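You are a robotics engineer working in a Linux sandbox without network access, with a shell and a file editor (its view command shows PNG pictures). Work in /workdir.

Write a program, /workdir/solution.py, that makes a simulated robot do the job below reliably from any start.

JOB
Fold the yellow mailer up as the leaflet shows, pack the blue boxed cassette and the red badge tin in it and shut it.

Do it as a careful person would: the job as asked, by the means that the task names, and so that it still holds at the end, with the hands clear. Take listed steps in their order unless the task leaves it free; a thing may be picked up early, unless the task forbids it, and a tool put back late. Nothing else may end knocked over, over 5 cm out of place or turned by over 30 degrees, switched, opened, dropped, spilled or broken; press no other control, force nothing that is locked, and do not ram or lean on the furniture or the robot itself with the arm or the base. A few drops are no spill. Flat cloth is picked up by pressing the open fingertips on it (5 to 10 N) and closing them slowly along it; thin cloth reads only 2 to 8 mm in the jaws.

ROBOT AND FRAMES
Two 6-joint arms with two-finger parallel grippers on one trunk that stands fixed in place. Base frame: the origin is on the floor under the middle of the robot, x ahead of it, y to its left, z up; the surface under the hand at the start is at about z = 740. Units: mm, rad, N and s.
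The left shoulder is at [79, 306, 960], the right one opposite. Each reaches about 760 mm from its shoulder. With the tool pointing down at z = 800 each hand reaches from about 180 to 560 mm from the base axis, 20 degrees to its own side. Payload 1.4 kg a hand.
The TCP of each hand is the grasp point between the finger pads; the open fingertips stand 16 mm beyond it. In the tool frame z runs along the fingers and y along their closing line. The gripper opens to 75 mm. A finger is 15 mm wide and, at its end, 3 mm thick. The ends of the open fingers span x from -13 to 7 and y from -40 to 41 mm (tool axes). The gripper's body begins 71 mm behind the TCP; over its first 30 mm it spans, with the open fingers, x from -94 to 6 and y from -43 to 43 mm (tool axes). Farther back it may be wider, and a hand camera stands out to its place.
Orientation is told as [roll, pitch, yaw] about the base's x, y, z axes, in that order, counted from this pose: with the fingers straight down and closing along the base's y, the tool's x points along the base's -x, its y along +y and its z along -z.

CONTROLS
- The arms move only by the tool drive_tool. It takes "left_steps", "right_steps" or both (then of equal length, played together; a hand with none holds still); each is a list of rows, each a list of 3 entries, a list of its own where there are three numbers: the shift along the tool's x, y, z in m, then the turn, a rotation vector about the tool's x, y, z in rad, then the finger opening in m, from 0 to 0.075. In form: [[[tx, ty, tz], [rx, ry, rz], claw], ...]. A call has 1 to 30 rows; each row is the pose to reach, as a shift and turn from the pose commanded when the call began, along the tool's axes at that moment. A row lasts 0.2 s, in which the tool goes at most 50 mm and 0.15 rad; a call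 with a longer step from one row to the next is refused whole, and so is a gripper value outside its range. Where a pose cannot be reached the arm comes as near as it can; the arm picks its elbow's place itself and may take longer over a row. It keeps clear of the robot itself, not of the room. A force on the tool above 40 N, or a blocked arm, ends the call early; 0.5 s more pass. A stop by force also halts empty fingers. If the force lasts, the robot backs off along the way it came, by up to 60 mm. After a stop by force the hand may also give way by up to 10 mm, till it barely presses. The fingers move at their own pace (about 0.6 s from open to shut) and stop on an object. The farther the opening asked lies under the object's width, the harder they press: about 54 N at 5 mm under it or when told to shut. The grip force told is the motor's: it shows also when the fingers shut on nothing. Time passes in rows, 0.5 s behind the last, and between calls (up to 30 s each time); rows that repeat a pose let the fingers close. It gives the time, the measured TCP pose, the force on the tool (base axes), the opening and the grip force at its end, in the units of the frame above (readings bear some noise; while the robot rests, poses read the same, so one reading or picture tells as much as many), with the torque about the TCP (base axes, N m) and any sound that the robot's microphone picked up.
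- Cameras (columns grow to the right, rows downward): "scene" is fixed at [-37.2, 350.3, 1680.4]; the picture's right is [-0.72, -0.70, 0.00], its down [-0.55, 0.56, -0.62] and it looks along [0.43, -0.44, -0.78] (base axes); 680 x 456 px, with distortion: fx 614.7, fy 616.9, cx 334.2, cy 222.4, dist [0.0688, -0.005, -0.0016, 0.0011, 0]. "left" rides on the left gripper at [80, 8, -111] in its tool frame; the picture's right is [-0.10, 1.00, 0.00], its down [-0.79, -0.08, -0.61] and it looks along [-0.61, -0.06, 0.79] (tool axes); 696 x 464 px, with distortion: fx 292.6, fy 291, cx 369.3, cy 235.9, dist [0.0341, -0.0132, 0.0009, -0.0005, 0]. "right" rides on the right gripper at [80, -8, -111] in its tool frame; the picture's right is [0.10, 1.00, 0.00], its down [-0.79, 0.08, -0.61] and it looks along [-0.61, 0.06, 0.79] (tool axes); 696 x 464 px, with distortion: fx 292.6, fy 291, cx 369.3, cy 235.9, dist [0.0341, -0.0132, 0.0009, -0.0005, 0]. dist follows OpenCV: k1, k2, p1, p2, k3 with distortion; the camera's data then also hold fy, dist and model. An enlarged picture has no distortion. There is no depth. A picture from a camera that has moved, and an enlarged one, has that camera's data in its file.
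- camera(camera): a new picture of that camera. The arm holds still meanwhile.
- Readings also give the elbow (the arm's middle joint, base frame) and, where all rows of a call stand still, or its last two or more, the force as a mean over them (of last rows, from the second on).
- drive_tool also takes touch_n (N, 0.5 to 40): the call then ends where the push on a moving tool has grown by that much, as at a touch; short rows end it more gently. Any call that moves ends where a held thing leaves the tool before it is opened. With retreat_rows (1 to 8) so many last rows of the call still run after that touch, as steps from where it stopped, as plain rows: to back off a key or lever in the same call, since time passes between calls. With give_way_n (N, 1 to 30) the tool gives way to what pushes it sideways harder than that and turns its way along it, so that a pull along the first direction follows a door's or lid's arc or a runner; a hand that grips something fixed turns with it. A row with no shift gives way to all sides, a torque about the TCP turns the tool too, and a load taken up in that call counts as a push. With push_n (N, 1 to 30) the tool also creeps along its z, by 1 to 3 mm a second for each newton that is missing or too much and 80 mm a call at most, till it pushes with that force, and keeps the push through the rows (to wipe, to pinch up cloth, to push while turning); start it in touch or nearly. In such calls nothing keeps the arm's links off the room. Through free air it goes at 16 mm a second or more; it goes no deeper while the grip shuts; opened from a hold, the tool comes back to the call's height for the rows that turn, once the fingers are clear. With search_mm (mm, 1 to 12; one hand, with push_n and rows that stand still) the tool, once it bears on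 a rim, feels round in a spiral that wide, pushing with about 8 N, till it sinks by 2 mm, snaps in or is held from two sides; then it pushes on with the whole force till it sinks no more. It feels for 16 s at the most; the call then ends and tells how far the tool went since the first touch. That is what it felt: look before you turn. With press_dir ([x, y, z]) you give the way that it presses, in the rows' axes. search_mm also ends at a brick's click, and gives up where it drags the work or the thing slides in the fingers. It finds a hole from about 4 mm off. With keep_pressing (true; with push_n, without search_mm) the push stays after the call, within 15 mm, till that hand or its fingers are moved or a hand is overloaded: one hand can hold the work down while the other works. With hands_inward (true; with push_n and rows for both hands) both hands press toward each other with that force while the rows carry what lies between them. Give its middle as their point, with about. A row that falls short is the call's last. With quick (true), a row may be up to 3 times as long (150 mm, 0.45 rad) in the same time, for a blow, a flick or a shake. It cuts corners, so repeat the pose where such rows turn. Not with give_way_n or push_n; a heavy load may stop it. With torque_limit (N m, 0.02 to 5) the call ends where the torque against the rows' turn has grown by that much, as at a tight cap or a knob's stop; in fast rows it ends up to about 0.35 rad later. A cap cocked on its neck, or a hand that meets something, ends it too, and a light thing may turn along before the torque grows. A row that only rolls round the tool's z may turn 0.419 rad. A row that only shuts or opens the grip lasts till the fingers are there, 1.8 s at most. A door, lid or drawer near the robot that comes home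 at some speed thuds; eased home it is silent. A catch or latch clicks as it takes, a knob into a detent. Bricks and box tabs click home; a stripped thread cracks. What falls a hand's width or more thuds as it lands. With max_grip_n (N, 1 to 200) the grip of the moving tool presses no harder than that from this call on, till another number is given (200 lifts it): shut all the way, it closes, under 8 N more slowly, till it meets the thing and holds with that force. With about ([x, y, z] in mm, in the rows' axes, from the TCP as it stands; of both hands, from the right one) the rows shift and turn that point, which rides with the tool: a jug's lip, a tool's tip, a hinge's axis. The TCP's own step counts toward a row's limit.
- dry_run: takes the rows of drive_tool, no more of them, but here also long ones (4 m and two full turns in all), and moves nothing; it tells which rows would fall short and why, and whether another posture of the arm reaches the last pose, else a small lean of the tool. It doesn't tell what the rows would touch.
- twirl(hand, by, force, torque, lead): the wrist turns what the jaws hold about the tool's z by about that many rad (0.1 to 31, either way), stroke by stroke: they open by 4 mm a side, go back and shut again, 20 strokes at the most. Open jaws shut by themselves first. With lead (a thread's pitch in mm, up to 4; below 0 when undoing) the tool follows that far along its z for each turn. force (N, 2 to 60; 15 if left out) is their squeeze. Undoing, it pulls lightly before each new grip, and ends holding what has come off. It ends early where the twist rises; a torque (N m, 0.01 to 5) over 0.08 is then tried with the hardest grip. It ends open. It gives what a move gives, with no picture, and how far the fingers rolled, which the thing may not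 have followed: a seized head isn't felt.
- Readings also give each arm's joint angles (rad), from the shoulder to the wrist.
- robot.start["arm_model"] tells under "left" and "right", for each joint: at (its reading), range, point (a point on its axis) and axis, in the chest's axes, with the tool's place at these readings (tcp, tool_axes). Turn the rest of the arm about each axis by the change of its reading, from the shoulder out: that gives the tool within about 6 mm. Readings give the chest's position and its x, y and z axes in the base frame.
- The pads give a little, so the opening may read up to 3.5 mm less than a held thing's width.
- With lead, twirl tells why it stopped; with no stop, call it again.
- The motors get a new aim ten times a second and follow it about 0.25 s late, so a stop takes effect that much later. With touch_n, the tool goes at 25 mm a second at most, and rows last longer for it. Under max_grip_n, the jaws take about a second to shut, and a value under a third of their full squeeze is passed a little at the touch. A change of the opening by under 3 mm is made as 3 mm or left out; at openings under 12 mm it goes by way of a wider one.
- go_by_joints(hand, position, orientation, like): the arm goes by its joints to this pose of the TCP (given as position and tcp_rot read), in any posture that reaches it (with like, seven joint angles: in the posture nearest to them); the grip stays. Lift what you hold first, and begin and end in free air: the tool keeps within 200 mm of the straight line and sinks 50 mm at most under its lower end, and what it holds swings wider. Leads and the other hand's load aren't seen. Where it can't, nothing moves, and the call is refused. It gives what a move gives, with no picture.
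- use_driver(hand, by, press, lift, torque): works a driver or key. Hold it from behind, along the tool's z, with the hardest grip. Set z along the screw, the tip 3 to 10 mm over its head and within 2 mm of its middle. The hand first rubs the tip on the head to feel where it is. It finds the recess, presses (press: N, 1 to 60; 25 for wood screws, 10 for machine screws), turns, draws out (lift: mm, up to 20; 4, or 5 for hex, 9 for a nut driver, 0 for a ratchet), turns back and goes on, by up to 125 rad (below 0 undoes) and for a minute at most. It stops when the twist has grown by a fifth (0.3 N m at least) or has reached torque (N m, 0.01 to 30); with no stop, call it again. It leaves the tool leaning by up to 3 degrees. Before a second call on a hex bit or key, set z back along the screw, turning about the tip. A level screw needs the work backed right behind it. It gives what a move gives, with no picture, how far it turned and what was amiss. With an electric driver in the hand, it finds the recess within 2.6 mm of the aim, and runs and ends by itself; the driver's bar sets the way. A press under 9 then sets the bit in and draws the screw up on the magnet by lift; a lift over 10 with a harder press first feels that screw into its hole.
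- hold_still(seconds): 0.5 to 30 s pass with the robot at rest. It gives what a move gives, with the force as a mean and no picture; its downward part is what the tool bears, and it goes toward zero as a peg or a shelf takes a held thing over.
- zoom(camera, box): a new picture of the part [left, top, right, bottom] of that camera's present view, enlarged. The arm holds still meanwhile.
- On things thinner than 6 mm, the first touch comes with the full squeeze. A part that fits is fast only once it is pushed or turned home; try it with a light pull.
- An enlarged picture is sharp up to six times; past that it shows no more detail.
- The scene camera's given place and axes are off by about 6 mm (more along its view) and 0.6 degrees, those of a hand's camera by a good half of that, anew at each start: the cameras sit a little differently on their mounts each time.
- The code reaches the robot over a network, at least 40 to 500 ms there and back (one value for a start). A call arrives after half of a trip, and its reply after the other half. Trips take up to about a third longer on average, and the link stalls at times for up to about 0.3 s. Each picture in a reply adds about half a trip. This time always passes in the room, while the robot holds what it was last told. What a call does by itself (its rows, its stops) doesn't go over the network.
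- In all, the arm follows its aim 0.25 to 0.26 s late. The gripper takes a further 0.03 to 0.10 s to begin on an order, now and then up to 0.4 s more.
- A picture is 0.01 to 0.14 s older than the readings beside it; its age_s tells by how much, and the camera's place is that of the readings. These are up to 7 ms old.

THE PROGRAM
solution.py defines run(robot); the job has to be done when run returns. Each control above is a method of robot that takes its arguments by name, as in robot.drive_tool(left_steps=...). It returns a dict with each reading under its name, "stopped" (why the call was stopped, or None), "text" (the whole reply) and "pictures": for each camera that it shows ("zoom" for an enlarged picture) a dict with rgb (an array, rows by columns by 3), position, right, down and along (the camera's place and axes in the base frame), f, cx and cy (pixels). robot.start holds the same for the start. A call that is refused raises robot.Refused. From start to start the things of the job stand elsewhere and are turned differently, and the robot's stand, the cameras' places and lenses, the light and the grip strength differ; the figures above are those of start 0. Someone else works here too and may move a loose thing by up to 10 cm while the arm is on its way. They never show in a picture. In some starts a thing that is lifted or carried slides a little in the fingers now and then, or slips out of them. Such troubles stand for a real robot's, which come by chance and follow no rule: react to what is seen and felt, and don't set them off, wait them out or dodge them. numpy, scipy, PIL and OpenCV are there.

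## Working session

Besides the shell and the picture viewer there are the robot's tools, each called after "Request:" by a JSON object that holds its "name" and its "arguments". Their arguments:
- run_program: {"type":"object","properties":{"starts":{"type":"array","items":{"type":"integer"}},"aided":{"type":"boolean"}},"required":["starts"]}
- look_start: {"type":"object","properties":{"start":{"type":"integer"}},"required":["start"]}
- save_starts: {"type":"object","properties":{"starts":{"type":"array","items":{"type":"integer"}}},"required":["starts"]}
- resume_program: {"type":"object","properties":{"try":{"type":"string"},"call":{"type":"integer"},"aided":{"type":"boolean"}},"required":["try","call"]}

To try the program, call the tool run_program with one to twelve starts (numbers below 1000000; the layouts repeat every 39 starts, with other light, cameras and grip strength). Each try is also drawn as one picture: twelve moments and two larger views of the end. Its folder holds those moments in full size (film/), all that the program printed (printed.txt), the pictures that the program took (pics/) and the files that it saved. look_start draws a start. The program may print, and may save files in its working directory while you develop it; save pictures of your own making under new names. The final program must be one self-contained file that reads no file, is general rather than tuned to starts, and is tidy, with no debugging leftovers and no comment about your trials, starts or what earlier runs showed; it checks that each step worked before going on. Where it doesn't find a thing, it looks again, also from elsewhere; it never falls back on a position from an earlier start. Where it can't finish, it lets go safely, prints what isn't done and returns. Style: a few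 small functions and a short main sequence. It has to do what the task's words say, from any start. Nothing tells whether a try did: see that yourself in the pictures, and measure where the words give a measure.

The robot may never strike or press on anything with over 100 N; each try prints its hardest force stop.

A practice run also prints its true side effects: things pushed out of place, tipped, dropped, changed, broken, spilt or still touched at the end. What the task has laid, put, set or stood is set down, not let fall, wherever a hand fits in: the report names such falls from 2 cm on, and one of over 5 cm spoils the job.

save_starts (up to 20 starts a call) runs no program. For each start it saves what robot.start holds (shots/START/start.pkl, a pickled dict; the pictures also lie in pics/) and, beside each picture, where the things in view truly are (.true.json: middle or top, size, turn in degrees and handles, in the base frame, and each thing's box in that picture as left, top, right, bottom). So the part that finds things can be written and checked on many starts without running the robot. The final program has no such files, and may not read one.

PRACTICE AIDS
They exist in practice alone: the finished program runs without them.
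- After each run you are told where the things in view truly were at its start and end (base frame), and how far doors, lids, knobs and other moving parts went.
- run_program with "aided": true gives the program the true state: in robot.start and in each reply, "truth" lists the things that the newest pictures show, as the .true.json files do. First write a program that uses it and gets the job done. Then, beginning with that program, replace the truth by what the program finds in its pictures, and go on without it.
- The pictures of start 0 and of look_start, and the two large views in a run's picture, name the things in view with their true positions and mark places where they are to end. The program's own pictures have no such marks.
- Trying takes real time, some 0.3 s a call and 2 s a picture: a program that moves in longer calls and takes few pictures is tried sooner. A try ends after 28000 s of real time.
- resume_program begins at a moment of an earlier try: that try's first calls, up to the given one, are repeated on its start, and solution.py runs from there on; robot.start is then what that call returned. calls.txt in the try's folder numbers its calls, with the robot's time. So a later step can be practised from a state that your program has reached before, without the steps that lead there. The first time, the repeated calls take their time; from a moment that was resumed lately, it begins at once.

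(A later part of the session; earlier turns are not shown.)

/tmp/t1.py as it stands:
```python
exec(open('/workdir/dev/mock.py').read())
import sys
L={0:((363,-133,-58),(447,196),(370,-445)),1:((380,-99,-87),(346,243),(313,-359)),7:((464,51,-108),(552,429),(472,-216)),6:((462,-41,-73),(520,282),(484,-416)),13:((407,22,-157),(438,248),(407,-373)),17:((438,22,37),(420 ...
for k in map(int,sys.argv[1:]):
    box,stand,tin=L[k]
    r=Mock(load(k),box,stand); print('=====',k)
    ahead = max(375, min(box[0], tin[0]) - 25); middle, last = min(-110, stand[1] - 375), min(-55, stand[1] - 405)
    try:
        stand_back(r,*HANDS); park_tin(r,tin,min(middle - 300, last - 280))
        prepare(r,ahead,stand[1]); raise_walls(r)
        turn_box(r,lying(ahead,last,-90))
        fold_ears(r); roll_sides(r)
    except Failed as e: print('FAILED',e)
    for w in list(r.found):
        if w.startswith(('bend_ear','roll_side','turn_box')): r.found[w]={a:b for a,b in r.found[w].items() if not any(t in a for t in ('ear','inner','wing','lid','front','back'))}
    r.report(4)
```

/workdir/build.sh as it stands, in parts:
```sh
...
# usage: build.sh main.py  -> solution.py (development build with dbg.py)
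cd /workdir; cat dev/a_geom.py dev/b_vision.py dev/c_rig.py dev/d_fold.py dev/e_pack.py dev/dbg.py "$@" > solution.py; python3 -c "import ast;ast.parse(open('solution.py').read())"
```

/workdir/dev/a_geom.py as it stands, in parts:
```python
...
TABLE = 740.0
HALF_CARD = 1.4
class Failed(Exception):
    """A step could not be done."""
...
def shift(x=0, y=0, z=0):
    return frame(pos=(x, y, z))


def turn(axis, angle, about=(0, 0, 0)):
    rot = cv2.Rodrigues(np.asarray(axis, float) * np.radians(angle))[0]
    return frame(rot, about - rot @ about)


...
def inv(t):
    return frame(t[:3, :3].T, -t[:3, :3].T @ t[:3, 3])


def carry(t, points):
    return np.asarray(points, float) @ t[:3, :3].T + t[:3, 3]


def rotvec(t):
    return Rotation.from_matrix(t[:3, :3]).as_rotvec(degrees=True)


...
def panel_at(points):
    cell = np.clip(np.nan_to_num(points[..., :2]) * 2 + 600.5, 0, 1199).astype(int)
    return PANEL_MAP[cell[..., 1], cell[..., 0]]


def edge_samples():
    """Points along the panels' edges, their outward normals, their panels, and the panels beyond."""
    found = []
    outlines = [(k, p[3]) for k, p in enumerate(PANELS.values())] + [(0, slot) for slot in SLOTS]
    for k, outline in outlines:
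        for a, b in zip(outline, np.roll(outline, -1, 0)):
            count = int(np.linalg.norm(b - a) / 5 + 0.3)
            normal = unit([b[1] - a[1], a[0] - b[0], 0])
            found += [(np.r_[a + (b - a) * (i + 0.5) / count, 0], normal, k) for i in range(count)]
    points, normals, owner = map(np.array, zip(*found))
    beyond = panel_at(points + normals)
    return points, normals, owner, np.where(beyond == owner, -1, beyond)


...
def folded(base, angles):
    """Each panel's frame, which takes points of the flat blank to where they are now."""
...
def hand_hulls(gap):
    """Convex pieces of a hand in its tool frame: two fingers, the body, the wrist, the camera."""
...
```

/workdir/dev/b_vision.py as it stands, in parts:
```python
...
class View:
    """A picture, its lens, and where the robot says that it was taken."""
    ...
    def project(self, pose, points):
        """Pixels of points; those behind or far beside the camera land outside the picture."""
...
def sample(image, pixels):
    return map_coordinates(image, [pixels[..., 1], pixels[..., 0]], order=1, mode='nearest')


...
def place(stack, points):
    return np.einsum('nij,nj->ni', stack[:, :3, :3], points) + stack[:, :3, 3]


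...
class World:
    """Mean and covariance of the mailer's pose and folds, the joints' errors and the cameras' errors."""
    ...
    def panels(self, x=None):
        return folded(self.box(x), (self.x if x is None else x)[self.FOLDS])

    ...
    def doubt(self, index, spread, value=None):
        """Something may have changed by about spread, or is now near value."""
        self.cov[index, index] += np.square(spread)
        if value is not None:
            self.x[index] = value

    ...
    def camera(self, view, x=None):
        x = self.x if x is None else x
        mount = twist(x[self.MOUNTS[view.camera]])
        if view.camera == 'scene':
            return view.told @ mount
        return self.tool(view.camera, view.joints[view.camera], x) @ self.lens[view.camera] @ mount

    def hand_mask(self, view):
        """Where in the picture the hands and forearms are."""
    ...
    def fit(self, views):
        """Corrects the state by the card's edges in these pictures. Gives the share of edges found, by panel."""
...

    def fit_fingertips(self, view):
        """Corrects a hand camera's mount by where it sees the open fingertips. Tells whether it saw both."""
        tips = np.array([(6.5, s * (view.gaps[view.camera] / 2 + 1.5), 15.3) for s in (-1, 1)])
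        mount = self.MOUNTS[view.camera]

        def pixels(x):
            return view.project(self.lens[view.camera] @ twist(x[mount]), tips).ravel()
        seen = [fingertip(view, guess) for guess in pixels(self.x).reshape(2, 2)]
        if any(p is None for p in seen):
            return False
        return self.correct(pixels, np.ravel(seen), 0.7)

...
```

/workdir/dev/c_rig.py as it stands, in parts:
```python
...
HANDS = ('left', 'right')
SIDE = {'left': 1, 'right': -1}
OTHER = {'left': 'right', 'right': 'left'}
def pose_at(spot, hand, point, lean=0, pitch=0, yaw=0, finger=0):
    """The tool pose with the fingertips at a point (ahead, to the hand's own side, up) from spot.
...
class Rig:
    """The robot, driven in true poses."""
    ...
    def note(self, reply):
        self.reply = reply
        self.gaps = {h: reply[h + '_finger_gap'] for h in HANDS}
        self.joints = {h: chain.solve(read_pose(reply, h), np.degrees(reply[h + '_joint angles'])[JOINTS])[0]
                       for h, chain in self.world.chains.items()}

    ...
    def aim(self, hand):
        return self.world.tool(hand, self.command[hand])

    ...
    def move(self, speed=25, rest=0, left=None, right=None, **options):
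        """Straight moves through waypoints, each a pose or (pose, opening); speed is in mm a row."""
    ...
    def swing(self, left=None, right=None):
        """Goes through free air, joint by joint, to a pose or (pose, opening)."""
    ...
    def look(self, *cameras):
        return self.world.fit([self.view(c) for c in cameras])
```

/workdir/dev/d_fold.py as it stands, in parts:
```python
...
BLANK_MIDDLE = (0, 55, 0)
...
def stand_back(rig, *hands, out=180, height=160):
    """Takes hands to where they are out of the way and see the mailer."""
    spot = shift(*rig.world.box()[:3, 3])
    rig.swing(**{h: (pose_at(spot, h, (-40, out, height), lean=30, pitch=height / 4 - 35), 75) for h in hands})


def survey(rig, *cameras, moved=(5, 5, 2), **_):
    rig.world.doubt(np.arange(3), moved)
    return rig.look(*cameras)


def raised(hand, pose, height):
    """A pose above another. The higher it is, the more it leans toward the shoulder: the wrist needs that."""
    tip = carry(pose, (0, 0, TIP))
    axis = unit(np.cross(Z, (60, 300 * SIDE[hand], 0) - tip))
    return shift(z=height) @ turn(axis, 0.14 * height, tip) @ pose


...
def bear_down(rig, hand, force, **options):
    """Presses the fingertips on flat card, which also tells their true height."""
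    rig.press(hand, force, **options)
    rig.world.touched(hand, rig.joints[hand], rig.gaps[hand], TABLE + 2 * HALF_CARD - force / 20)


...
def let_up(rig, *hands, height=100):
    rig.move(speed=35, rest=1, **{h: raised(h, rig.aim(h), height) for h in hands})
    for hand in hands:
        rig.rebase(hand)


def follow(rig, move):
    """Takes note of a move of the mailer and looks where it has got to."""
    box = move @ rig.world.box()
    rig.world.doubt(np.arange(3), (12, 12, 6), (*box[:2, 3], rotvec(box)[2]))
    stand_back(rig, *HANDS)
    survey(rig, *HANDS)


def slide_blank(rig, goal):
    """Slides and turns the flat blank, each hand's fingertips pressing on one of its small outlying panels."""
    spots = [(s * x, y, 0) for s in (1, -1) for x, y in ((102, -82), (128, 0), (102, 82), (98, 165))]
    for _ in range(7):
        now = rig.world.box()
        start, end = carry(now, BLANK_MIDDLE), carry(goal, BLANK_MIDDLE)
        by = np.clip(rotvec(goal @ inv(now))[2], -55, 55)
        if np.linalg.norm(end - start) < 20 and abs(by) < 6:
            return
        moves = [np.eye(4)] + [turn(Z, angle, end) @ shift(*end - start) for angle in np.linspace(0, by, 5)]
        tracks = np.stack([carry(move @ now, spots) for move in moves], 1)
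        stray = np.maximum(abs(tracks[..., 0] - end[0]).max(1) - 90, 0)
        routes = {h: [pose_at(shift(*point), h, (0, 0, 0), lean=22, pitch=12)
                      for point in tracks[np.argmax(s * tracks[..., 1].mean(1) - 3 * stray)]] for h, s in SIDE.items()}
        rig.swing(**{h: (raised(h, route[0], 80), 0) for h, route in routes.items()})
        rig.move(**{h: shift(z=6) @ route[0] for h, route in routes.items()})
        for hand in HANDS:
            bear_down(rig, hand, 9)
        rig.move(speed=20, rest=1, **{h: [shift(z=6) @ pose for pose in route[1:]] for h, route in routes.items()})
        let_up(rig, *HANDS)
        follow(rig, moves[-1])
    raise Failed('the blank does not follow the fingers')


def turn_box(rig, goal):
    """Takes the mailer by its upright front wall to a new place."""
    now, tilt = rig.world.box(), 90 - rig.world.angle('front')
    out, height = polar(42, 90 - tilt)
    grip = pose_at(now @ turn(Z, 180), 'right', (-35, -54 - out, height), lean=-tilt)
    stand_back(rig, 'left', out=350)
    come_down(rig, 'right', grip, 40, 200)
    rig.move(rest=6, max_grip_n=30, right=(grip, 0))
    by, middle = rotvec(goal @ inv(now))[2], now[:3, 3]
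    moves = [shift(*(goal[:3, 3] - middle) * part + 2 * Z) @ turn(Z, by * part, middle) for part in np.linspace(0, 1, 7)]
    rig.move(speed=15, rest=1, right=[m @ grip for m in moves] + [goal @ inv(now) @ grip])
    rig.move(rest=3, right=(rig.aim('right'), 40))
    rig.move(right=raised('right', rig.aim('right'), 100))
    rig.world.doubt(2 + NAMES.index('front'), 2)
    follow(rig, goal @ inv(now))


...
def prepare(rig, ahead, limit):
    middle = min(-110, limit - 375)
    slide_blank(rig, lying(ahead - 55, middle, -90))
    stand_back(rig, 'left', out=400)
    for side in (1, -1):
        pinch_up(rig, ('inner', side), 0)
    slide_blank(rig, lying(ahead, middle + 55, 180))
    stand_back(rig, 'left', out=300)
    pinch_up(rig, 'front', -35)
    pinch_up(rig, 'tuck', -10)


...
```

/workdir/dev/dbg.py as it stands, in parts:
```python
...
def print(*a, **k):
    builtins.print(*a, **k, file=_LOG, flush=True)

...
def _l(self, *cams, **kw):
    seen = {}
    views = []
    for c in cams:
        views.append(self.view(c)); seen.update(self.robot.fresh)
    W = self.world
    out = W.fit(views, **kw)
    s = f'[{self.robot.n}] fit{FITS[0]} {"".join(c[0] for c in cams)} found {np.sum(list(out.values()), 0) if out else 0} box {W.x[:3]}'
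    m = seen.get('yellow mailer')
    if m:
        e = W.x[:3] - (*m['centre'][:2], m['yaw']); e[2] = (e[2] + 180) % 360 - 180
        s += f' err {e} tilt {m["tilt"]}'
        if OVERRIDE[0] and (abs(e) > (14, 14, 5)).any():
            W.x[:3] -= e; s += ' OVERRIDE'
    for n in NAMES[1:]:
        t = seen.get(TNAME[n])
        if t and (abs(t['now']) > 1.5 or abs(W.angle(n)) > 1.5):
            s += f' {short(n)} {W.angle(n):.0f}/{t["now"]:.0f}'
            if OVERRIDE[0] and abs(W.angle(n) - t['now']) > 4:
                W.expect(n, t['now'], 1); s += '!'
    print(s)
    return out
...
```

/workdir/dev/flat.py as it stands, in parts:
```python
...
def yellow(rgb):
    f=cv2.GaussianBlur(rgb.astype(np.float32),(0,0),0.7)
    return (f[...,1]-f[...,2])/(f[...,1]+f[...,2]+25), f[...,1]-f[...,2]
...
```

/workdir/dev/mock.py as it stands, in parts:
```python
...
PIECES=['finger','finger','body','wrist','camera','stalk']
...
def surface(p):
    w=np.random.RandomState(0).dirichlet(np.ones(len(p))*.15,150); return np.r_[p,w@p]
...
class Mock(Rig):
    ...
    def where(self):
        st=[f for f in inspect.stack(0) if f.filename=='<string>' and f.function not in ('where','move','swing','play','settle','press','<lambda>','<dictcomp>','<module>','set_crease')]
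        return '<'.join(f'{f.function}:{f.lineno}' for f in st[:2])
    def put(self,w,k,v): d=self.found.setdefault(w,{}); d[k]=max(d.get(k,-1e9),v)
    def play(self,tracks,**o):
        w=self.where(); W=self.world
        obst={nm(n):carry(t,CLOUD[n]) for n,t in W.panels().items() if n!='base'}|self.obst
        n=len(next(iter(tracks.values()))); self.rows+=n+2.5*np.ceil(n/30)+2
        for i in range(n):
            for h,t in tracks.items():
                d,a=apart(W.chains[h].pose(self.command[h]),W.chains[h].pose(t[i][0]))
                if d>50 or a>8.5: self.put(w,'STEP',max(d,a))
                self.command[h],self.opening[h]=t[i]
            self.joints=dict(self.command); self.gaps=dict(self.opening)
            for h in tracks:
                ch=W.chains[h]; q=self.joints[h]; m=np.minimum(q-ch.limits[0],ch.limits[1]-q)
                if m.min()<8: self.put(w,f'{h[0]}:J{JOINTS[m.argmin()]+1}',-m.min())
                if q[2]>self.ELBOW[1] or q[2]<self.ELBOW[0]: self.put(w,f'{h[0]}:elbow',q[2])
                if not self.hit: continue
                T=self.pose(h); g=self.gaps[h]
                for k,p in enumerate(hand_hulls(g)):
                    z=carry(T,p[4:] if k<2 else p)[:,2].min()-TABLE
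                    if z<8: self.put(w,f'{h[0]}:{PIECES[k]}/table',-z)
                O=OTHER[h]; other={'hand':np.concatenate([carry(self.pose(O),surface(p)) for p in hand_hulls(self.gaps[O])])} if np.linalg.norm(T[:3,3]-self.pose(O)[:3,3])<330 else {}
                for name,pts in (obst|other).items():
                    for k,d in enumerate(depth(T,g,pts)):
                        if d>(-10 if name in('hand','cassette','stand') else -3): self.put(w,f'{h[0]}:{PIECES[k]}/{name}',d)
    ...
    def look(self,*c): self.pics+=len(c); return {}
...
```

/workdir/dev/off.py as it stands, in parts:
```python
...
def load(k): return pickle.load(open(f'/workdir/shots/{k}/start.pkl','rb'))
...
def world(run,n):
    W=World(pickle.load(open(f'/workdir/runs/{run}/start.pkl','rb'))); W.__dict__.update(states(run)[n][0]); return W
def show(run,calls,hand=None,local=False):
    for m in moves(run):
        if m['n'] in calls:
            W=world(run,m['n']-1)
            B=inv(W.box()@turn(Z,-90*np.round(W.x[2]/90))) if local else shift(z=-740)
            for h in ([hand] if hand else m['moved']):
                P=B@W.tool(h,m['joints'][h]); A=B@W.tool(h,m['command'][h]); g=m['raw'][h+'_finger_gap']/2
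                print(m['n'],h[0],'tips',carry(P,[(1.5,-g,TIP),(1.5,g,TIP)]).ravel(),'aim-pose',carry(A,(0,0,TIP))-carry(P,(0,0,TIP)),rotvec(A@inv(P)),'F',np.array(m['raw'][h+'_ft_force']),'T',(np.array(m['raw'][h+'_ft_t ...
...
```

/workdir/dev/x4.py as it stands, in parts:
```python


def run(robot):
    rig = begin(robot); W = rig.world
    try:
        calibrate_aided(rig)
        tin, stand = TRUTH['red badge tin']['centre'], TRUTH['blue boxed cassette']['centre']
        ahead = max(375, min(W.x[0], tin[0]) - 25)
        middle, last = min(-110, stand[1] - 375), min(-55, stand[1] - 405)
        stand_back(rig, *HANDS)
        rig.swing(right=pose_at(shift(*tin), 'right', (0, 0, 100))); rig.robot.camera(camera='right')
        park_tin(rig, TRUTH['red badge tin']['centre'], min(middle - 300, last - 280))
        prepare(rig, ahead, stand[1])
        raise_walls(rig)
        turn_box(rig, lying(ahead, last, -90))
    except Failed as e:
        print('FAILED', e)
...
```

View /tmp/m.png

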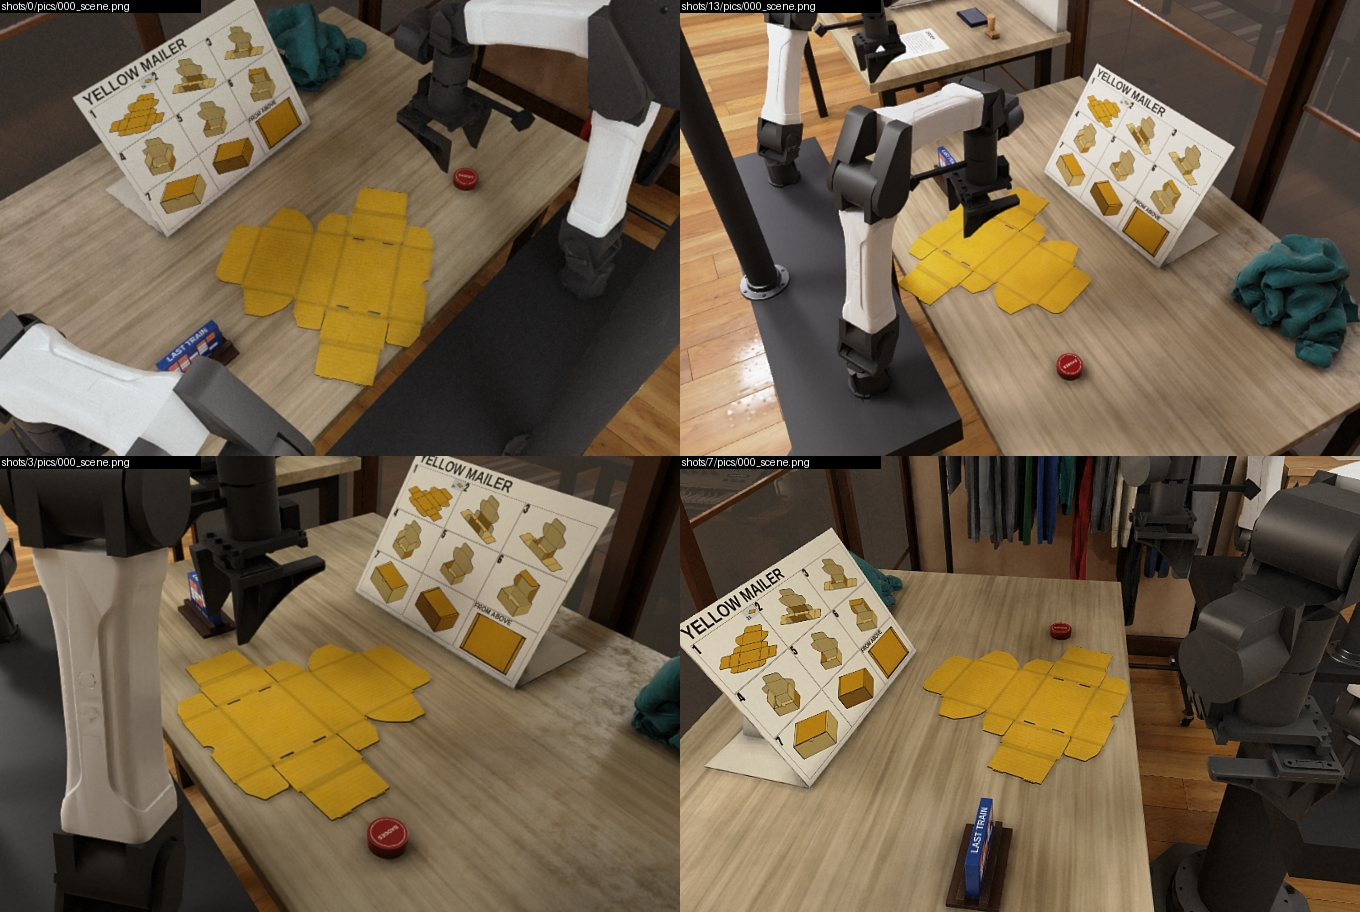

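```bash
cd /workdir && python3 - <<'EOF'
import re
p='dev/d_fold.py'; s=open(p).read()
a=s.index('def follow('); b=s.index('def turn_box(')
s=s[:a]+'''def follow(rig, move):
    """Takes note of a move of the mailer and looks where it has got to."""
    box = move @ rig.world.box()
    rig.world.doubt(np.arange(3), (12, 12, 6), (*box[:2, 3], rotvec(box)[2]))
    stand_back(rig, *HANDS)
    survey(rig, *HANDS)


def slide_blank(rig, goal):
    """Slides and turns the flat blank, each hand's fingertips pressing on one of its small outlying panels."""
    spots = [(s * x, y, 0) for s in (1, -1) for x, y in ((102, -82), (128, 0), (102, 82), (98, 165))]

    def touch(hand, point):
        return pose_at(shift(*point), hand, (0, 0, 0), lean=20, pitch=np.interp(point[0], (270, 400), (-12, 12)))
    for _ in range(7):
        now = rig.world.box()
        start, end = carry(now, BLANK_MIDDLE), carry(goal, BLANK_MIDDLE)
        by = np.clip(rotvec(goal @ inv(now))[2], -55, 55)
        if np.linalg.norm(end - start) < 20 and abs(by) < 6:
            return
        moves = [np.eye(4)] + [turn(Z, angle, end) @ shift(*end - start) for angle in np.linspace(0, by, 5)]
        tracks = np.stack([carry(move @ now, spots) for move in moves], 1)
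        stray = np.maximum(abs(tracks[..., 0] - end[0]).max(1) - 90, 0)
        routes = {h: [touch(h, point) for point in tracks[np.argmax(s * tracks[..., 1].mean(1) - 3 * stray)]]
                  for h, s in SIDE.items()}
        rig.move(max_grip_n=200, rest=2, **{h: (rig.aim(h), 0) for h in HANDS})
        rig.swing(**{h: raised(h, route[0], 80) for h, route in routes.items()})
        rig.move(**{h: shift(z=6) @ route[0] for h, route in routes.items()})
        for hand in HANDS:
            bear_down(rig, hand, 10)
        rig.move(speed=20, rest=1, push_n=10, **{h: [shift(z=6) @ p for p in route[1:]] for h, route in routes.items()})
        lags = {h: (route[-1][:3, 3] - rig.pose(h)[:3, 3]) * (1, 1, 0) for h, route in routes.items()}
        rig.move(speed=6, rest=1, push_n=10, **{h: shift(*lag.clip(-25, 25)) @ rig.aim(h) for h, lag in lags.items()})
        print('lags', lags, [route[-1][:3, 3] - rig.pose(h)[:3, 3] for h, route in routes.items()], by)
        let_up(rig, *HANDS)
        follow(rig, moves[-1])
    raise Failed('the blank does not follow the fingers')


'''+s[b:]
s=s.replace('''    rig.world.doubt(np.arange(3), moved)
    return rig.look(*cameras)
''','''    rig.world.doubt(np.arange(3), moved)
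    return rig.look(*cameras)
''')
open(p,'w').write(s)

p='dev/b_vision.py'; s=open(p).read()
s=s.replace('''    def fit_fingertips(self, view):''','''    def search(self, views, reach, turned):
        """Seeks the mailer's place within reach (mm, degrees) by where the pictures are yellow."""
        frames = folded(shift(z=TABLE + HALF_CARD), self.x[self.FOLDS])
        points = place(np.array(list(frames.values()))[panel_at(CARD_POINTS)], CARD_POINTS)
        maps = []
        for view in views:
            pose = self.camera(view)
            votes = np.where(view.yellow > 0.3, 1.0, -1.0) * (self.hand_mask(view) == 0)
            votes[[0, -1]] = votes[:, [0, -1]] = 0
            maps.append((view, pose, cv2.blur(votes, (5, 5))))
        best = self.x[:3]
        for spans, steps in (((reach, reach, turned), (20, 20, 10)), ((20, 20, 10), (5, 5, 2.5))):
            xs, ys, yaws = (b + np.arange(-(a // s), a // s + 1) * s for b, a, s in zip(best, spans, steps))
            places = np.array([(x, y, 0) for x in xs for y in ys])
            scores = np.array([sum(sample(votes, view.project(pose, places[:, None] + carry(turn(Z, yaw), points))).sum(1)
                                   for view, pose, votes in maps) for yaw in yaws])
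            i, k = np.unravel_index(scores.argmax(), scores.shape)
            best = np.r_[places[k, :2], yaws[i]]
        self.cov[:3], self.cov[:, :3] = 0, 0
        self.doubt(np.arange(3), (10, 10, 3), best)

    def fit_fingertips(self, view):''')
open(p,'w').write(s)
p='dev/a_geom.py'; s=open(p).read()
s=s.replace('''def edge_samples():''','''CARD_POINTS = np.array([(x, y, 0.0) for x in range(-203, 210, 14) for y in range(-108, 275, 14)])
CARD_POINTS = CARD_POINTS[panel_at(CARD_POINTS) >= 0]


def edge_samples():''')
open(p,'w').write(s)
p='dev/mock.py'; s=open(p).read()
s=s.replace("""                O=OTHER[h];""","""                for k,p in enumerate(hand_hulls(g)):
                    q=carry(T,surface(p)); q=q[(q[:,2]<905)&(q[:,2]>790)&(abs(q[:,1])<470)]
                    if len(q) and q[:,0].min()<185: self.put(w,f'{h[0]}:{PIECES[k]}/shelf',185-q[:,0].min())
                O=OTHER[h];""")
open(p,'w').write(s)
EOF
cat > /tmp/t2.py <<'EOF'
exec(open('/workdir/dev/off.py').read())
import time, json, glob
for k in list(range(20))+list(range(39,59)):
    s=load(k); W=World(s); r=Rig.__new__(Rig); r.world=W; r.note(s)
    vs=[View(c,s['pictures'][c],r.joints,r.gaps) for c in ('scene','left','right')]
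    tr=[t for f in glob.glob(f'/workdir/shots/{k}/pics/*.true.json') for t in (lambda j: j if isinstance(j,list) else j.get('things',[]))(json.load(open(f))) if t['name']=='yellow mailer']
    W.x[:3]=420,0,0; t=time.time(); W.search(vs,200,180); a=W.x[:3].copy(); t=time.time()-t
    out=W.fit(vs)
    if tr:
        m=tr[0]; e=lambda x:(x-(*m['centre'][:2],m['yaw'])+180)%360-180
        print(k,e(a),e(W.x[:3]),np.sum(list(out.values()),0),round(t,1))
    else: print(k,a,W.x[:3])
EOF
python3 /tmp/t2.py
```

```text
0 [-3.   3.   0.5] [2.8 2.3 0.1] [784 924] 3.2
1 [-5. -6.  2.] [-7.6 -1.5  1. ] [ 904 1076] 3.3
2 [-6. -6.  1.] [-3.   1.5 -0.2] [ 974 1225] 3.2
3 [ 8.   1.  -0.5] [-0.7 -3.5  0.2] [ 950 1219] 3.3
4 [-2.   5.  -1.5] [ 3.1 -3.9 -0.4] [ 976 1197] 3.1
5 [10.   2.   2.5] [-3.9  1.2 -0. ] [739 933] 3.3
6 [-12.  -14.   -4.5] [ 0.9 -0.7 -0.5] [524 695] 3.2
7 [-4.   4.   0.5] [3.6 4.  0.7] [ 851 1074] 3.2
8 [ -5.  -14.    2.5] [1.6 0.4 0.5] [816 972] 3.2
9 [ 2.  -9.  -1.5] [11.5 -7.2 -0.9] [ 867 1129] 3.2
10 [10.  8. -1.] [-6.2  3.3  0.4] [764 993] 3.1
11 [0. 5. 0.] [4.1 1.4 0.3] [ 851 1054] 3.3
12 [-4. 14.  1.] [-9.  -1.9  0.7] [796 989] 3.3
13 [-12.  -7.   2.] [-1.4  0.8  0.5] [737 904] 3.1
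14 [-9.  -2.  -1.5] [ 2.  -0.8 -0.3] [1017 1234] 3.7
15 [-1.   2.   1.5] [-3.3 -0.4  0.2] [ 786 1021] 3.5
16 [-2.  15.  -3.5] [ 3.1 -1.   0.2] [ 873 1071] 3.1
17 [-3.  -7.   0.5] [2.7 5.  0.8] [615 741] 3.2
18 [-4.  2. -4.] [ 4.7 -1.7 -0.7] [ 979 1232] 3.5
19 [18.   2.  -1.5] [-4.  -1.8 -0.5] [789 993] 3.5
39 [-3.   3.   0.5] [ 1.6  1.2 -0. ] [ 857 1020] 3.3
40 [  0. -16.   2.] [-7.3 -2.6  0.8] [ 801 1007] 3.1
41 [ -1. -11.   1.] [ 1.6  1.3 -0.1] [711 929] 3.2
42 [ 3.  -4.  -0.5] [-1.7 -4.3  0. ] [ 820 1016] 3.4
43 [-7.   5.  -1.5] [-2.6 -3.6 -0.1] [ 773 1043] 3.4
44 [ 0. -8.  0.] [-1.7  0.6  0.3] [717 920] 3.1
45 [-12.  -14.    0.5] [-0.5 -1.6 -0.1] [733 873] 3.2
46 [-8.  -6.   0.5] [2.7 2.  1. ] [616 868] 3.1
47 [ -5.  -14.    2.5] [ 0.3  0.1 -0.3] [ 949 1177] 3.0
48 [  2.  -14.   -1.5] [10.6 -8.8 -0.9] [750 973] 2.9
49 [  5. -12.  -1.] [-1.7 -3.5  0. ] [ 897 1120] 3.1
50 [ 5. 10.  0.] [7.8 0.9 0.3] [ 923 1165] 3.2
51 [ 6.  9. -4.] [-5.4 -4.  -0. ] [ 884 1147] 3.0
52 [-12.  -2.   2.] [-1.2  2.5  0.5] [732 967] 3.3
53 [1. 3. 1.] [ 4.9 -0.5 -0.4] [ 950 1140] 3.3
54 [4. 2. 4.] [-3.7 -1.1  0.3] [553 744] 2.9
55 [-2. 10. -1.] [ 2.7 -3.1  0.4] [ 856 1038] 3.3
56 [-8.  -2.   0.5] [5.8 1.7 0.4] [ 894 1090] 3.6
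57 [-4. -3. -4.] [ 5.5 -5.2 -1.1] [ 995 1205] 3.3
58 [-2.  7.  1.] [-4.8 -2.5 -0.7] [ 926 1089] 3.3
```

```bash
cd /workdir && time python3 /tmp/t1.py 13 1 2>&1 | grep -v lags | cut -c1-200
```

```text
===== 13
slide_blank:87<prepare:277 l:body/cassette=3 l:finger/cassette=-3
bear_down:45<slide_blank:89 l:finger/cassette=-3 l:body/cassette=3
slide_blank:90<prepare:277 l:body/cassette=1
come_down:39<hold_down:50 r:body/tuck=6
let_up:55<bend_wall:177 r:body/tuck=5
turn_box:109 r:wrist/tuck=24
turn_box:110 r:wrist/tuck=24
turn_box:111 r:finger/tuck=11 r:body/tuck=20 r:wrist/tuck=16
roll_side:248<roll_sides:303 l:body/cassette=-10
time 425.70000000000005 pics 28
===== 1
come_down:39<hold_down:50 r:body/tuck=6
let_up:55<bend_wall:177 r:body/tuck=5
turn_box:109 r:wrist/tuck=24
turn_box:110 r:wrist/tuck=24
turn_box:111 r:finger/tuck=11 r:body/tuck=20 r:wrist/tuck=16
time 404.8 pics 26
real	0m18.340s
user	0m18.300s
sys	0m0.100s
```

```bash
cd /workdir && python3 - <<'EOF'
p='dev/d_fold.py'; s=open(p).read()
s=s.replace('''        stray = np.maximum(abs(tracks[..., 0] - end[0]).max(1) - 90, 0)
''','''        stray = np.maximum(abs(tracks[..., 0] - end[0]).max(1) - 90, 0) + np.maximum(tracks[:, 0, 1] - limit + 170, 0)
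''').replace('def slide_blank(rig, goal):','def slide_blank(rig, goal, limit):').replace('middle, -90))','middle, -90), limit)').replace('middle + 55, 180))','middle + 55, 180), limit)')
open(p,'w').write(s)
p='dev/c_rig.py'; s=open(p).read()
s=s.replace('''        return self.world.fit([self.view(c) for c in cameras])
''','''        return self.world.locate([self.view(c) for c in cameras])
''')
open(p,'w').write(s)
p='dev/b_vision.py'; s=open(p).read()
s=s.replace('''    def search(self, views''','''    def locate(self, views):
        """Fits the pictures; where that fails, seeks the mailer farther off. Gives the edges found, by panel."""
        before = self.x.copy(), self.cov.copy()
        for reach, turned in ((0, 0), (120, 40)):
            if reach:
                self.search(views, reach, turned)
            found = self.fit(views)
            good, total = np.sum([(0, 0), *found.values()], 0)
            if good > max(0.5 * total, 30):
                return found
            self.x, self.cov = before[0].copy(), before[1].copy()
        return {}

    def search(self, views''')
open(p,'w').write(s)
p='dev/dbg.py'; s=open(p).read()
s=s.replace("out = W.fit(views, **kw)","out = W.locate(views, **kw)")
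open(p,'w').write(s)
EOF
python3 /tmp/t1.py 13 0 12 2>&1 | grep -v lags | cut -c1-200; ./build.sh dev/x_common.py dev/x4.py
```

```text
===== 13
come_down:39<hold_down:50 r:body/tuck=6
let_up:55<bend_wall:177 r:body/tuck=5
turn_box:109 r:wrist/tuck=24
turn_box:110 r:wrist/tuck=24
turn_box:111 r:finger/tuck=11 r:body/tuck=20 r:wrist/tuck=16
roll_side:248<roll_sides:303 l:body/cassette=-10
time 425.70000000000005 pics 28
===== 0
turn_box:109 r:wrist/tuck=24
turn_box:110 r:wrist/tuck=24
turn_box:111 r:finger/tuck=11 r:body/tuck=19 r:wrist/tuck=16
release_base:206<fold_ears:297 r:J7=-3
roll_side:248<roll_sides:303 l:body/cassette=-8
release_base:206<roll_sides:304 r:J7=-3
time 406.0 pics 26
===== 12
come_down:39<hold_down:50 r:body/tuck=7
let_up:55<bend_wall:177 r:body/tuck=6
turn_box:109 r:stalk/tuck=5
turn_box:110 r:stalk/tuck=5
roll_side:248<roll_sides:303 l:body/cassette=-10
time 408.20000000000005 pics 26
```

Request:
{"name": "run_program", "arguments": {"starts": [13], "aided": true}}

```text
start 13: the program ran to its end; ended at 192 s after 123 calls; force stops 0; side effects: none; picture: runs/021_start13/film.png
truly, at the start (base frame, mm): yellow mailer middle [407.0, 22.0, 741.0], turned -157.0 degrees; blue boxed cassette middle [438.0, 248.0, 783.0], turned -88.0 degrees; yellow mailer inside top [409.0, 19.0, 743.0], turned -157.0 degrees; red badge tin middle [407.0, -373.0, 749.0], turned -175.0 degrees; yellow mailer right back ear middle [344.0, -95.0, 741.0], turned to 0.0 degrees (shut 90.0, open 0.0); yellow mailer right lid wing middle [386.0, -169.0, 741.0], turned to 0.0 degrees (shut 90.0, open 0.0); yellow mailer right wall top middle [271.0, -35.0, 741.0], turned to 0.0 degrees (shut 90.0, open 0.0); yellow mailer right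 inner wall middle [240.0, -48.0, 741.0], turned to 0.0 degrees (shut 90.0, open 0.0); yellow mailer right outer wall middle [302.0, -22.0, 741.0], turned to -0.0 degrees (shut 90.0, open 0.0); yellow mailer back wall middle [440.0, -56.0, 741.0], turned to -0.0 degrees (shut 90.0, open 0.0); yellow mailer lid middle [473.0, -132.0, 741.0], turned to -0.0 degrees (shut 90.0, open 0.0); order slip middle [520.0, 730.0, 880.0], its own corners [[415.0, 804.0, 880.0], [415.0, 656.0, 880.0], [625.0, 656.0, 880.0], [625.0, 804.0, 880.0]], 99% lying open; yellow mailer right front ear middle [279.0, 58.0, 741.0], turned to -0.0 degrees (shut 90.0, open 0.0); yellow mailer tuck flap middle [504.0, -205.0, 741.0], turned to -0.0 degrees (shut 90.0, open 0.0); yellow mailer front wall middle [374.0, 100.0, 741.0], turned to 0.0 degrees (shut 90.0, open 0.0); cassette stand middle [438.0, 248.0, 750.0], turned -88.0 degrees
truly, at the end (base frame, mm): yellow mailer middle [247.0, -58.0, 742.0], turned -133.0 degrees; blue boxed cassette middle [438.0, 249.0, 783.0], turned -89.0 degrees; yellow mailer inside top [250.0, -60.0, 743.0], turned -133.0 degrees; red badge tin middle [406.0, -436.0, 749.0], turned -175.0 degrees; yellow mailer right lid wing middle [304.0, -241.0, 742.0], turned to 0.0 degrees (shut 90.0, open 0.0); yellow mailer right back ear middle [236.0, -190.0, 742.0], turned to 0.1 degrees (shut 90.0, open 0.0); yellow mailer left lid wing middle [434.0, -104.0, 742.0], turned to 0.1 degrees (shut 90.0, open 0.0); yellow mailer lid middle [369.0, -173.0, 742.0], turned to 0.0 degrees (shut 90.0, open 0.0); yellow mailer left back ear middle [379.0, -39.0, 742.0], turned to 0.0 degrees (shut 90.0, open 0.0); yellow mailer tuck flap middle [426.0, -227.0, 742.0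], turned to 0.1 degrees (shut 90.0, open 0.0); yellow mailer back wall middle [308.0, -116.0, 742.0], turned to -0.0 degrees (shut 90.0, open 0.0); yellow mailer left inner wall middle [370.0, 72.0, 754.0], turned to 23.4 degrees (shut 90.0, open 0.0); yellow mailer right outer wall middle [169.0, -140.0, 741.0], turned to -0.0 degrees (shut 90.0, open 0.0); yellow mailer left wall top middle [349.0, 50.0, 742.0], turned to 0.3 degrees (shut 90.0, open 0.0); yellow mailer left outer wall middle [325.0, 25.0, 742.0], turned to -0.0 degrees (shut 90.0, open 0.0); yellow mailer left front ear middle [258.0, 75.0, 742.0], turned to 0.0 degrees (shut 90.0, open 0.0)
truly, parts that move: yellow mailer right back ear turns from 90 (shut) to 0 (open) degrees: 0 at the start, 0 to 0.1 on the way, 0.1 at the end; yellow mailer right lid wing turns from 90 (shut) to 0 (open) degrees: 0 at the start, 0 to 0.1 on the way, 0 at the end; yellow mailer right wall top turns from 90 (shut) to 0 (open) degrees: 0 at the start, -0.8 to 2.3 on the way, -0.7 at the end; yellow mailer right inner wall turns from 90 (shut) to 0 (open) degrees: 0 at the start, 0 to 52.9 on the way, 22.7 at the end; yellow mailer right outer wall turns from 90 (shut) to 0 (open) degrees: -0 at the start, -0.1 to 0.1 on the way, -0 at the end; yellow mailer back wall turns from 90 (shut) to 0 (open) degrees: -0 at the start, -0 to -0 on the way, -0 at the end; yellow mailer lid turns from 90 (shut) to 0 (open) degrees: -0 at the start, -0 to -0 on the way, 0 at the end; yellow mailer right front ear turns from 90 (shut) to 0 (open) degrees: -0 at the start, -0 to -0 on the way, 0 at the end
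```

```bash
cd /workdir && cat runs/021_start13/log.txt | cut -c1-260 | tail -n +5; python3 -c "
exec(open('dev/off.py').read())
show('021_start13',range(100,122))
"
```

```text
lags {'left': array([-51.8,  26.5,  -0. ]), 'right': array([19.4, -2. , -0. ])} [array([-11.3,  12. ,   0.1]), array([ 1.8, -6.5,  0.8])] 55.0
[33] fit4 lr found [646 754] box [ 338.6  -80.7 -115.5] err [0.6 4.3 0.5] tilt 0
lags {'left': array([-11.3,   4.3,  -0. ]), 'right': array([22.9, -8.9, -0. ])} [array([-2.2,  9.3, -3.1]), array([-1.2, -4.3, -0.2])] 25.505010313544435
[46] fit5 lr found [680 796] box [ 342.4  -99.7 -100.6] err [3.4 4.3 1.4] tilt 0
lags {'left': array([-12.3,   1.3,  -0. ]), 'right': array([ 12.9, -15.2,  -0. ])} [array([-3.1,  6.8, -3.3]), array([ 8.6, -7. , -0.3])] 10.57650127090546
[59] fit6 lr found [670 783] box [ 333.2 -115.9  -95.8] err [4.2 5.1 1.2] tilt 0
[62] fit8 r found 0 box [ 333.2 -115.9  -95.8] err [4.2 5.1 1.2] tilt 0
[70] pinched r tips [  -0. -192.   49.   -4. -158.    6.] aim-pose [ 2. 11.  7.] F [-0.  0. 11.] gap 54.8 topR=2 innerR=53 [([319.0, -129.0, 742.0], -94.0, 0)]
[74] fit9 r found [170 180] box [ 320.5 -120.4  -92.8] err [1.5 7.6 1.2] tilt 0 topR 3/-1! innerR 18/23!
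[76] fit10 r found [124 151] box [ 321.8 -117.2  -92.9] err [ 2.8 10.8  1.1] tilt 0
[86] pinched r tips [ -2. 152.   6.  -1. 185.  49.] aim-pose [ 2. -6.  6.] F [-1. -3. 14.] gap 54.6 innerL=54 [([320.0, -128.0, 742.0], -94.0, 0)]
[90] fit11 r found [ 99 127] box [ 321.7 -116.5  -93. ] err [ 1.7 12.5  1. ] tilt 0 topL 6/-0! innerL 20/24
lags {'left': array([-0.6,  1.1, -0. ]), 'right': array([-14.4,  -2.1,  -0. ])} [array([ 0.8,  2.5, -0.6]), array([-2. , -0.3, -1.4])] -55.0
[103] fit13 lr found [533 608] box [ 287.7  -86.2 -109.7] err [3.7 5.8 1.3] tilt 0 innerR 22/23 innerL 22/24
lags {'left': array([ 8.2, -7.8, -0. ]), 'right': array([-60.5, -11.9,   0. ])} [array([ 5.9, -5.7, -1.8]), array([-1.2, -3. , -0.4])] -55.0
[116] fit15 lr found [403 449] box [ 237.4  -77.2 -124.5] err [3.4 4.8 0.5] tilt 0 innerL 22/24
FAILED the left hand cannot reach [521. -85. 762.]
101 l tips [318.2  67.  177.9 317.6 132.3 141.1] aim-pose [-6.7  1.1  1.9] [-0.6  1.  -1.1] F [ 2.4 -2.   0. ] T [  3. -12.  11.] 
101 r tips [ 315.9 -293.7  140.4  316.2 -228.5  176.7] aim-pose [-4.8  1.8  2.8] [0.9 0.7 0.7] F [-5.2  2.6 -1.3] T [-9.  1. -6.] 
104 l tips [313.3 100.6 159.7 313.3 100.6 159.7] aim-pose [-2.   0.3  1.7] [-0.6  0.1 -0.6] F [ 4.3 -3.  -0.1] T [ 3. -4. 11.] 
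104 r tips [ 312.5 -259.7  159.9  312.5 -259.7  159.9] aim-pose [-1.1  0.5  1.7] [ 0.5 -0.1  0.3] F [-5.1  1.2 -1.1] T [-8. -1. -6.] 
105 l tips [324.5  36.4  80.8 324.5  36.4  80.8] aim-pose [ 6.5 -2.1  0.4] [-0.  -1.1  0.9] F [-4.8  3.7  0.5] T [ 2. 12. -6.] 
105 r tips [ 401.1 -231.2   81.8  401.1 -231.2   81.8] aim-pose [ 8.8 -3.  -0.7] [-0.5 -1.7 -1.4] F [-0.4 -0.3  2.2] T [3. 6. 7.] 
106 l tips [330.7  32.    7.6 330.7  32.    7.6] aim-pose [ 0.3  2.3 -0.2] [1.  0.4 0.6] F [-3.8  3.6  2.2] T [-10.  -5.  -8.] 
106 r tips [ 410.5 -232.5    8.6  410.5 -232.5    8.6] aim-pose [-0.6 -1.7 -1.2] [-0.5  0.8 -0.7] F [-5.  -0.3  1.5] T [ 7. -7. 11.] 
107 l tips [329.6  32.8   4.7 329.6  32.8   4.7] aim-pose [1.4 1.5 2.7] [ 0.9 -0.5  0.2] F [ 3.5  2.1 10.2] T [ 5.  3. -3.] 
108 r tips [ 408.2 -233.1    3.3  408.2 -233.1    3.3] aim-pose [ 1.7 -1.2  4.2] [-0.8 -0.4 -0.4] F [-1.  -5.5 11.2] T [14. -3.  9.] 
109 l tips [480.2 -31.1   1.7 480.2 -31.1   1.7] aim-pose [ 9.  -8.1  5.7] [-1.3 -3.2  0.1] F [-8.2 13.2 16.5] T [ 1. 15. -1.] 
109 r tips [ 378.6 -245.    -0.8  378.6 -245.    -0.8] aim-pose [-63.9 -12.9   7.9] [-4.  12.9  1.8] F [ 9.  -2.5 22.3] T [ 17. -36. -12.] 
110 l tips [482.4 -32.9   2.9 482.4 -32.9   2.9] aim-pose [ 15.2 -14.1   4.6] [-2.5 -4.   0.3] F [-5.1  9.8  9.9] T [ 5. 18. -7.] 
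110 r tips [ 317.3 -253.6    2.1  317.3 -253.6    2.1] aim-pose [-27.7 -16.1   5.2] [-4.7  4.6  2.7] F [ 4.5  1.6 13. ] T [ 19. -15. -17.] 
111 l tips [494.9 -43.2  95.9 494.9 -43.2  95.9] aim-pose [ 2.7 -3.9 11.2] [-1.  -0.5  0.2] F [ 7.9 -5.1 -1.6] T [10.  2. -1.] 
111 r tips [ 294.6 -270.5   94.1  294.6 -270.5   94.1] aim-pose [-4.9  0.7 12.9] [0.7 0.2 0.4] F [ 4.9 -0.1 -0.7] T [-5. -6. -8.] 
114 l tips [330.8  75.8 178.  329.9 141.3 141.4] aim-pose [-4.4 -1.5  1.7] [-0.8  0.5 -1. ] F [ 4.8 -2.   0.5] T [ 1. -7. 10.] 
114 r tips [ 328.4 -287.9  141.   327.1 -222.7  177.1] aim-pose [-1.8  2.4  2.3] [ 1.   1.1 -0.5] F [-5.1  2.4 -1.1] T [-10.  -7.  12.] 
117 l tips [326.7 108.8 159.9 326.7 108.8 159.9] aim-pose [-0.7 -1.7  1.6] [-0.5 -0.1 -0.6] F [ 5.3 -1.9 -0.8] T [ 6. -2.  5.] 
117 r tips [ 326.  -254.8  160.1  326.  -254.8  160.1] aim-pose [0.  1.8 1.4] [ 0.7  0.5 -0.3] F [1.4 1.1 0. ] T [-10.  -9.   8.] 
118 l tips [304.8  32.5  83.1 304.8  32.5  83.1] aim-pose [ 5.  -4.1 -1.9] [-0.1 -0.7  1.1] F [1.  0.  2.3] T [ 5.  3. -8.] 
118 r tips [ 310.5 -248.8   83.4  310.5 -248.8   83.4] aim-pose [ 7.5 -2.5 -2.3] [-1.  -1.2 -0.7] F [-1.1 -0.6  2.1] T [9. 4. 6.] 
119 l tips [310.5  28.6  10.5 310.5  28.6  10.5] aim-pose [-0.8 -0.3 -3.1] [1.  0.3 0.4] F [-4.6  3.4  1.6] T [-9.  2. -6.] 
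119 r tips [ 315.6 -250.1    7.6  315.6 -250.1    7.6] aim-pose [ 2.4 -1.3 -0.2] [-0.6 -0.2 -0.4] F [-2.3 -0.5  0.6] T [10.  3.  9.] 
120 l tips [308.   30.2   5.3 308.   30.2   5.3] aim-pose [ 1.8 -1.8  2.1] [ 0.9 -1.1 -0. ] F [ 4.5  2.2 10.3] T [11. -3. -2.] 
121 r tips [ 315.5 -250.3    3.2  315.5 -250.3    3.2] aim-pose [ 2.6 -1.2  4.2] [-0.8 -0.7 -0.2] F [-0.1 -4.7 14.4] T [13. -8.  4.] 
```

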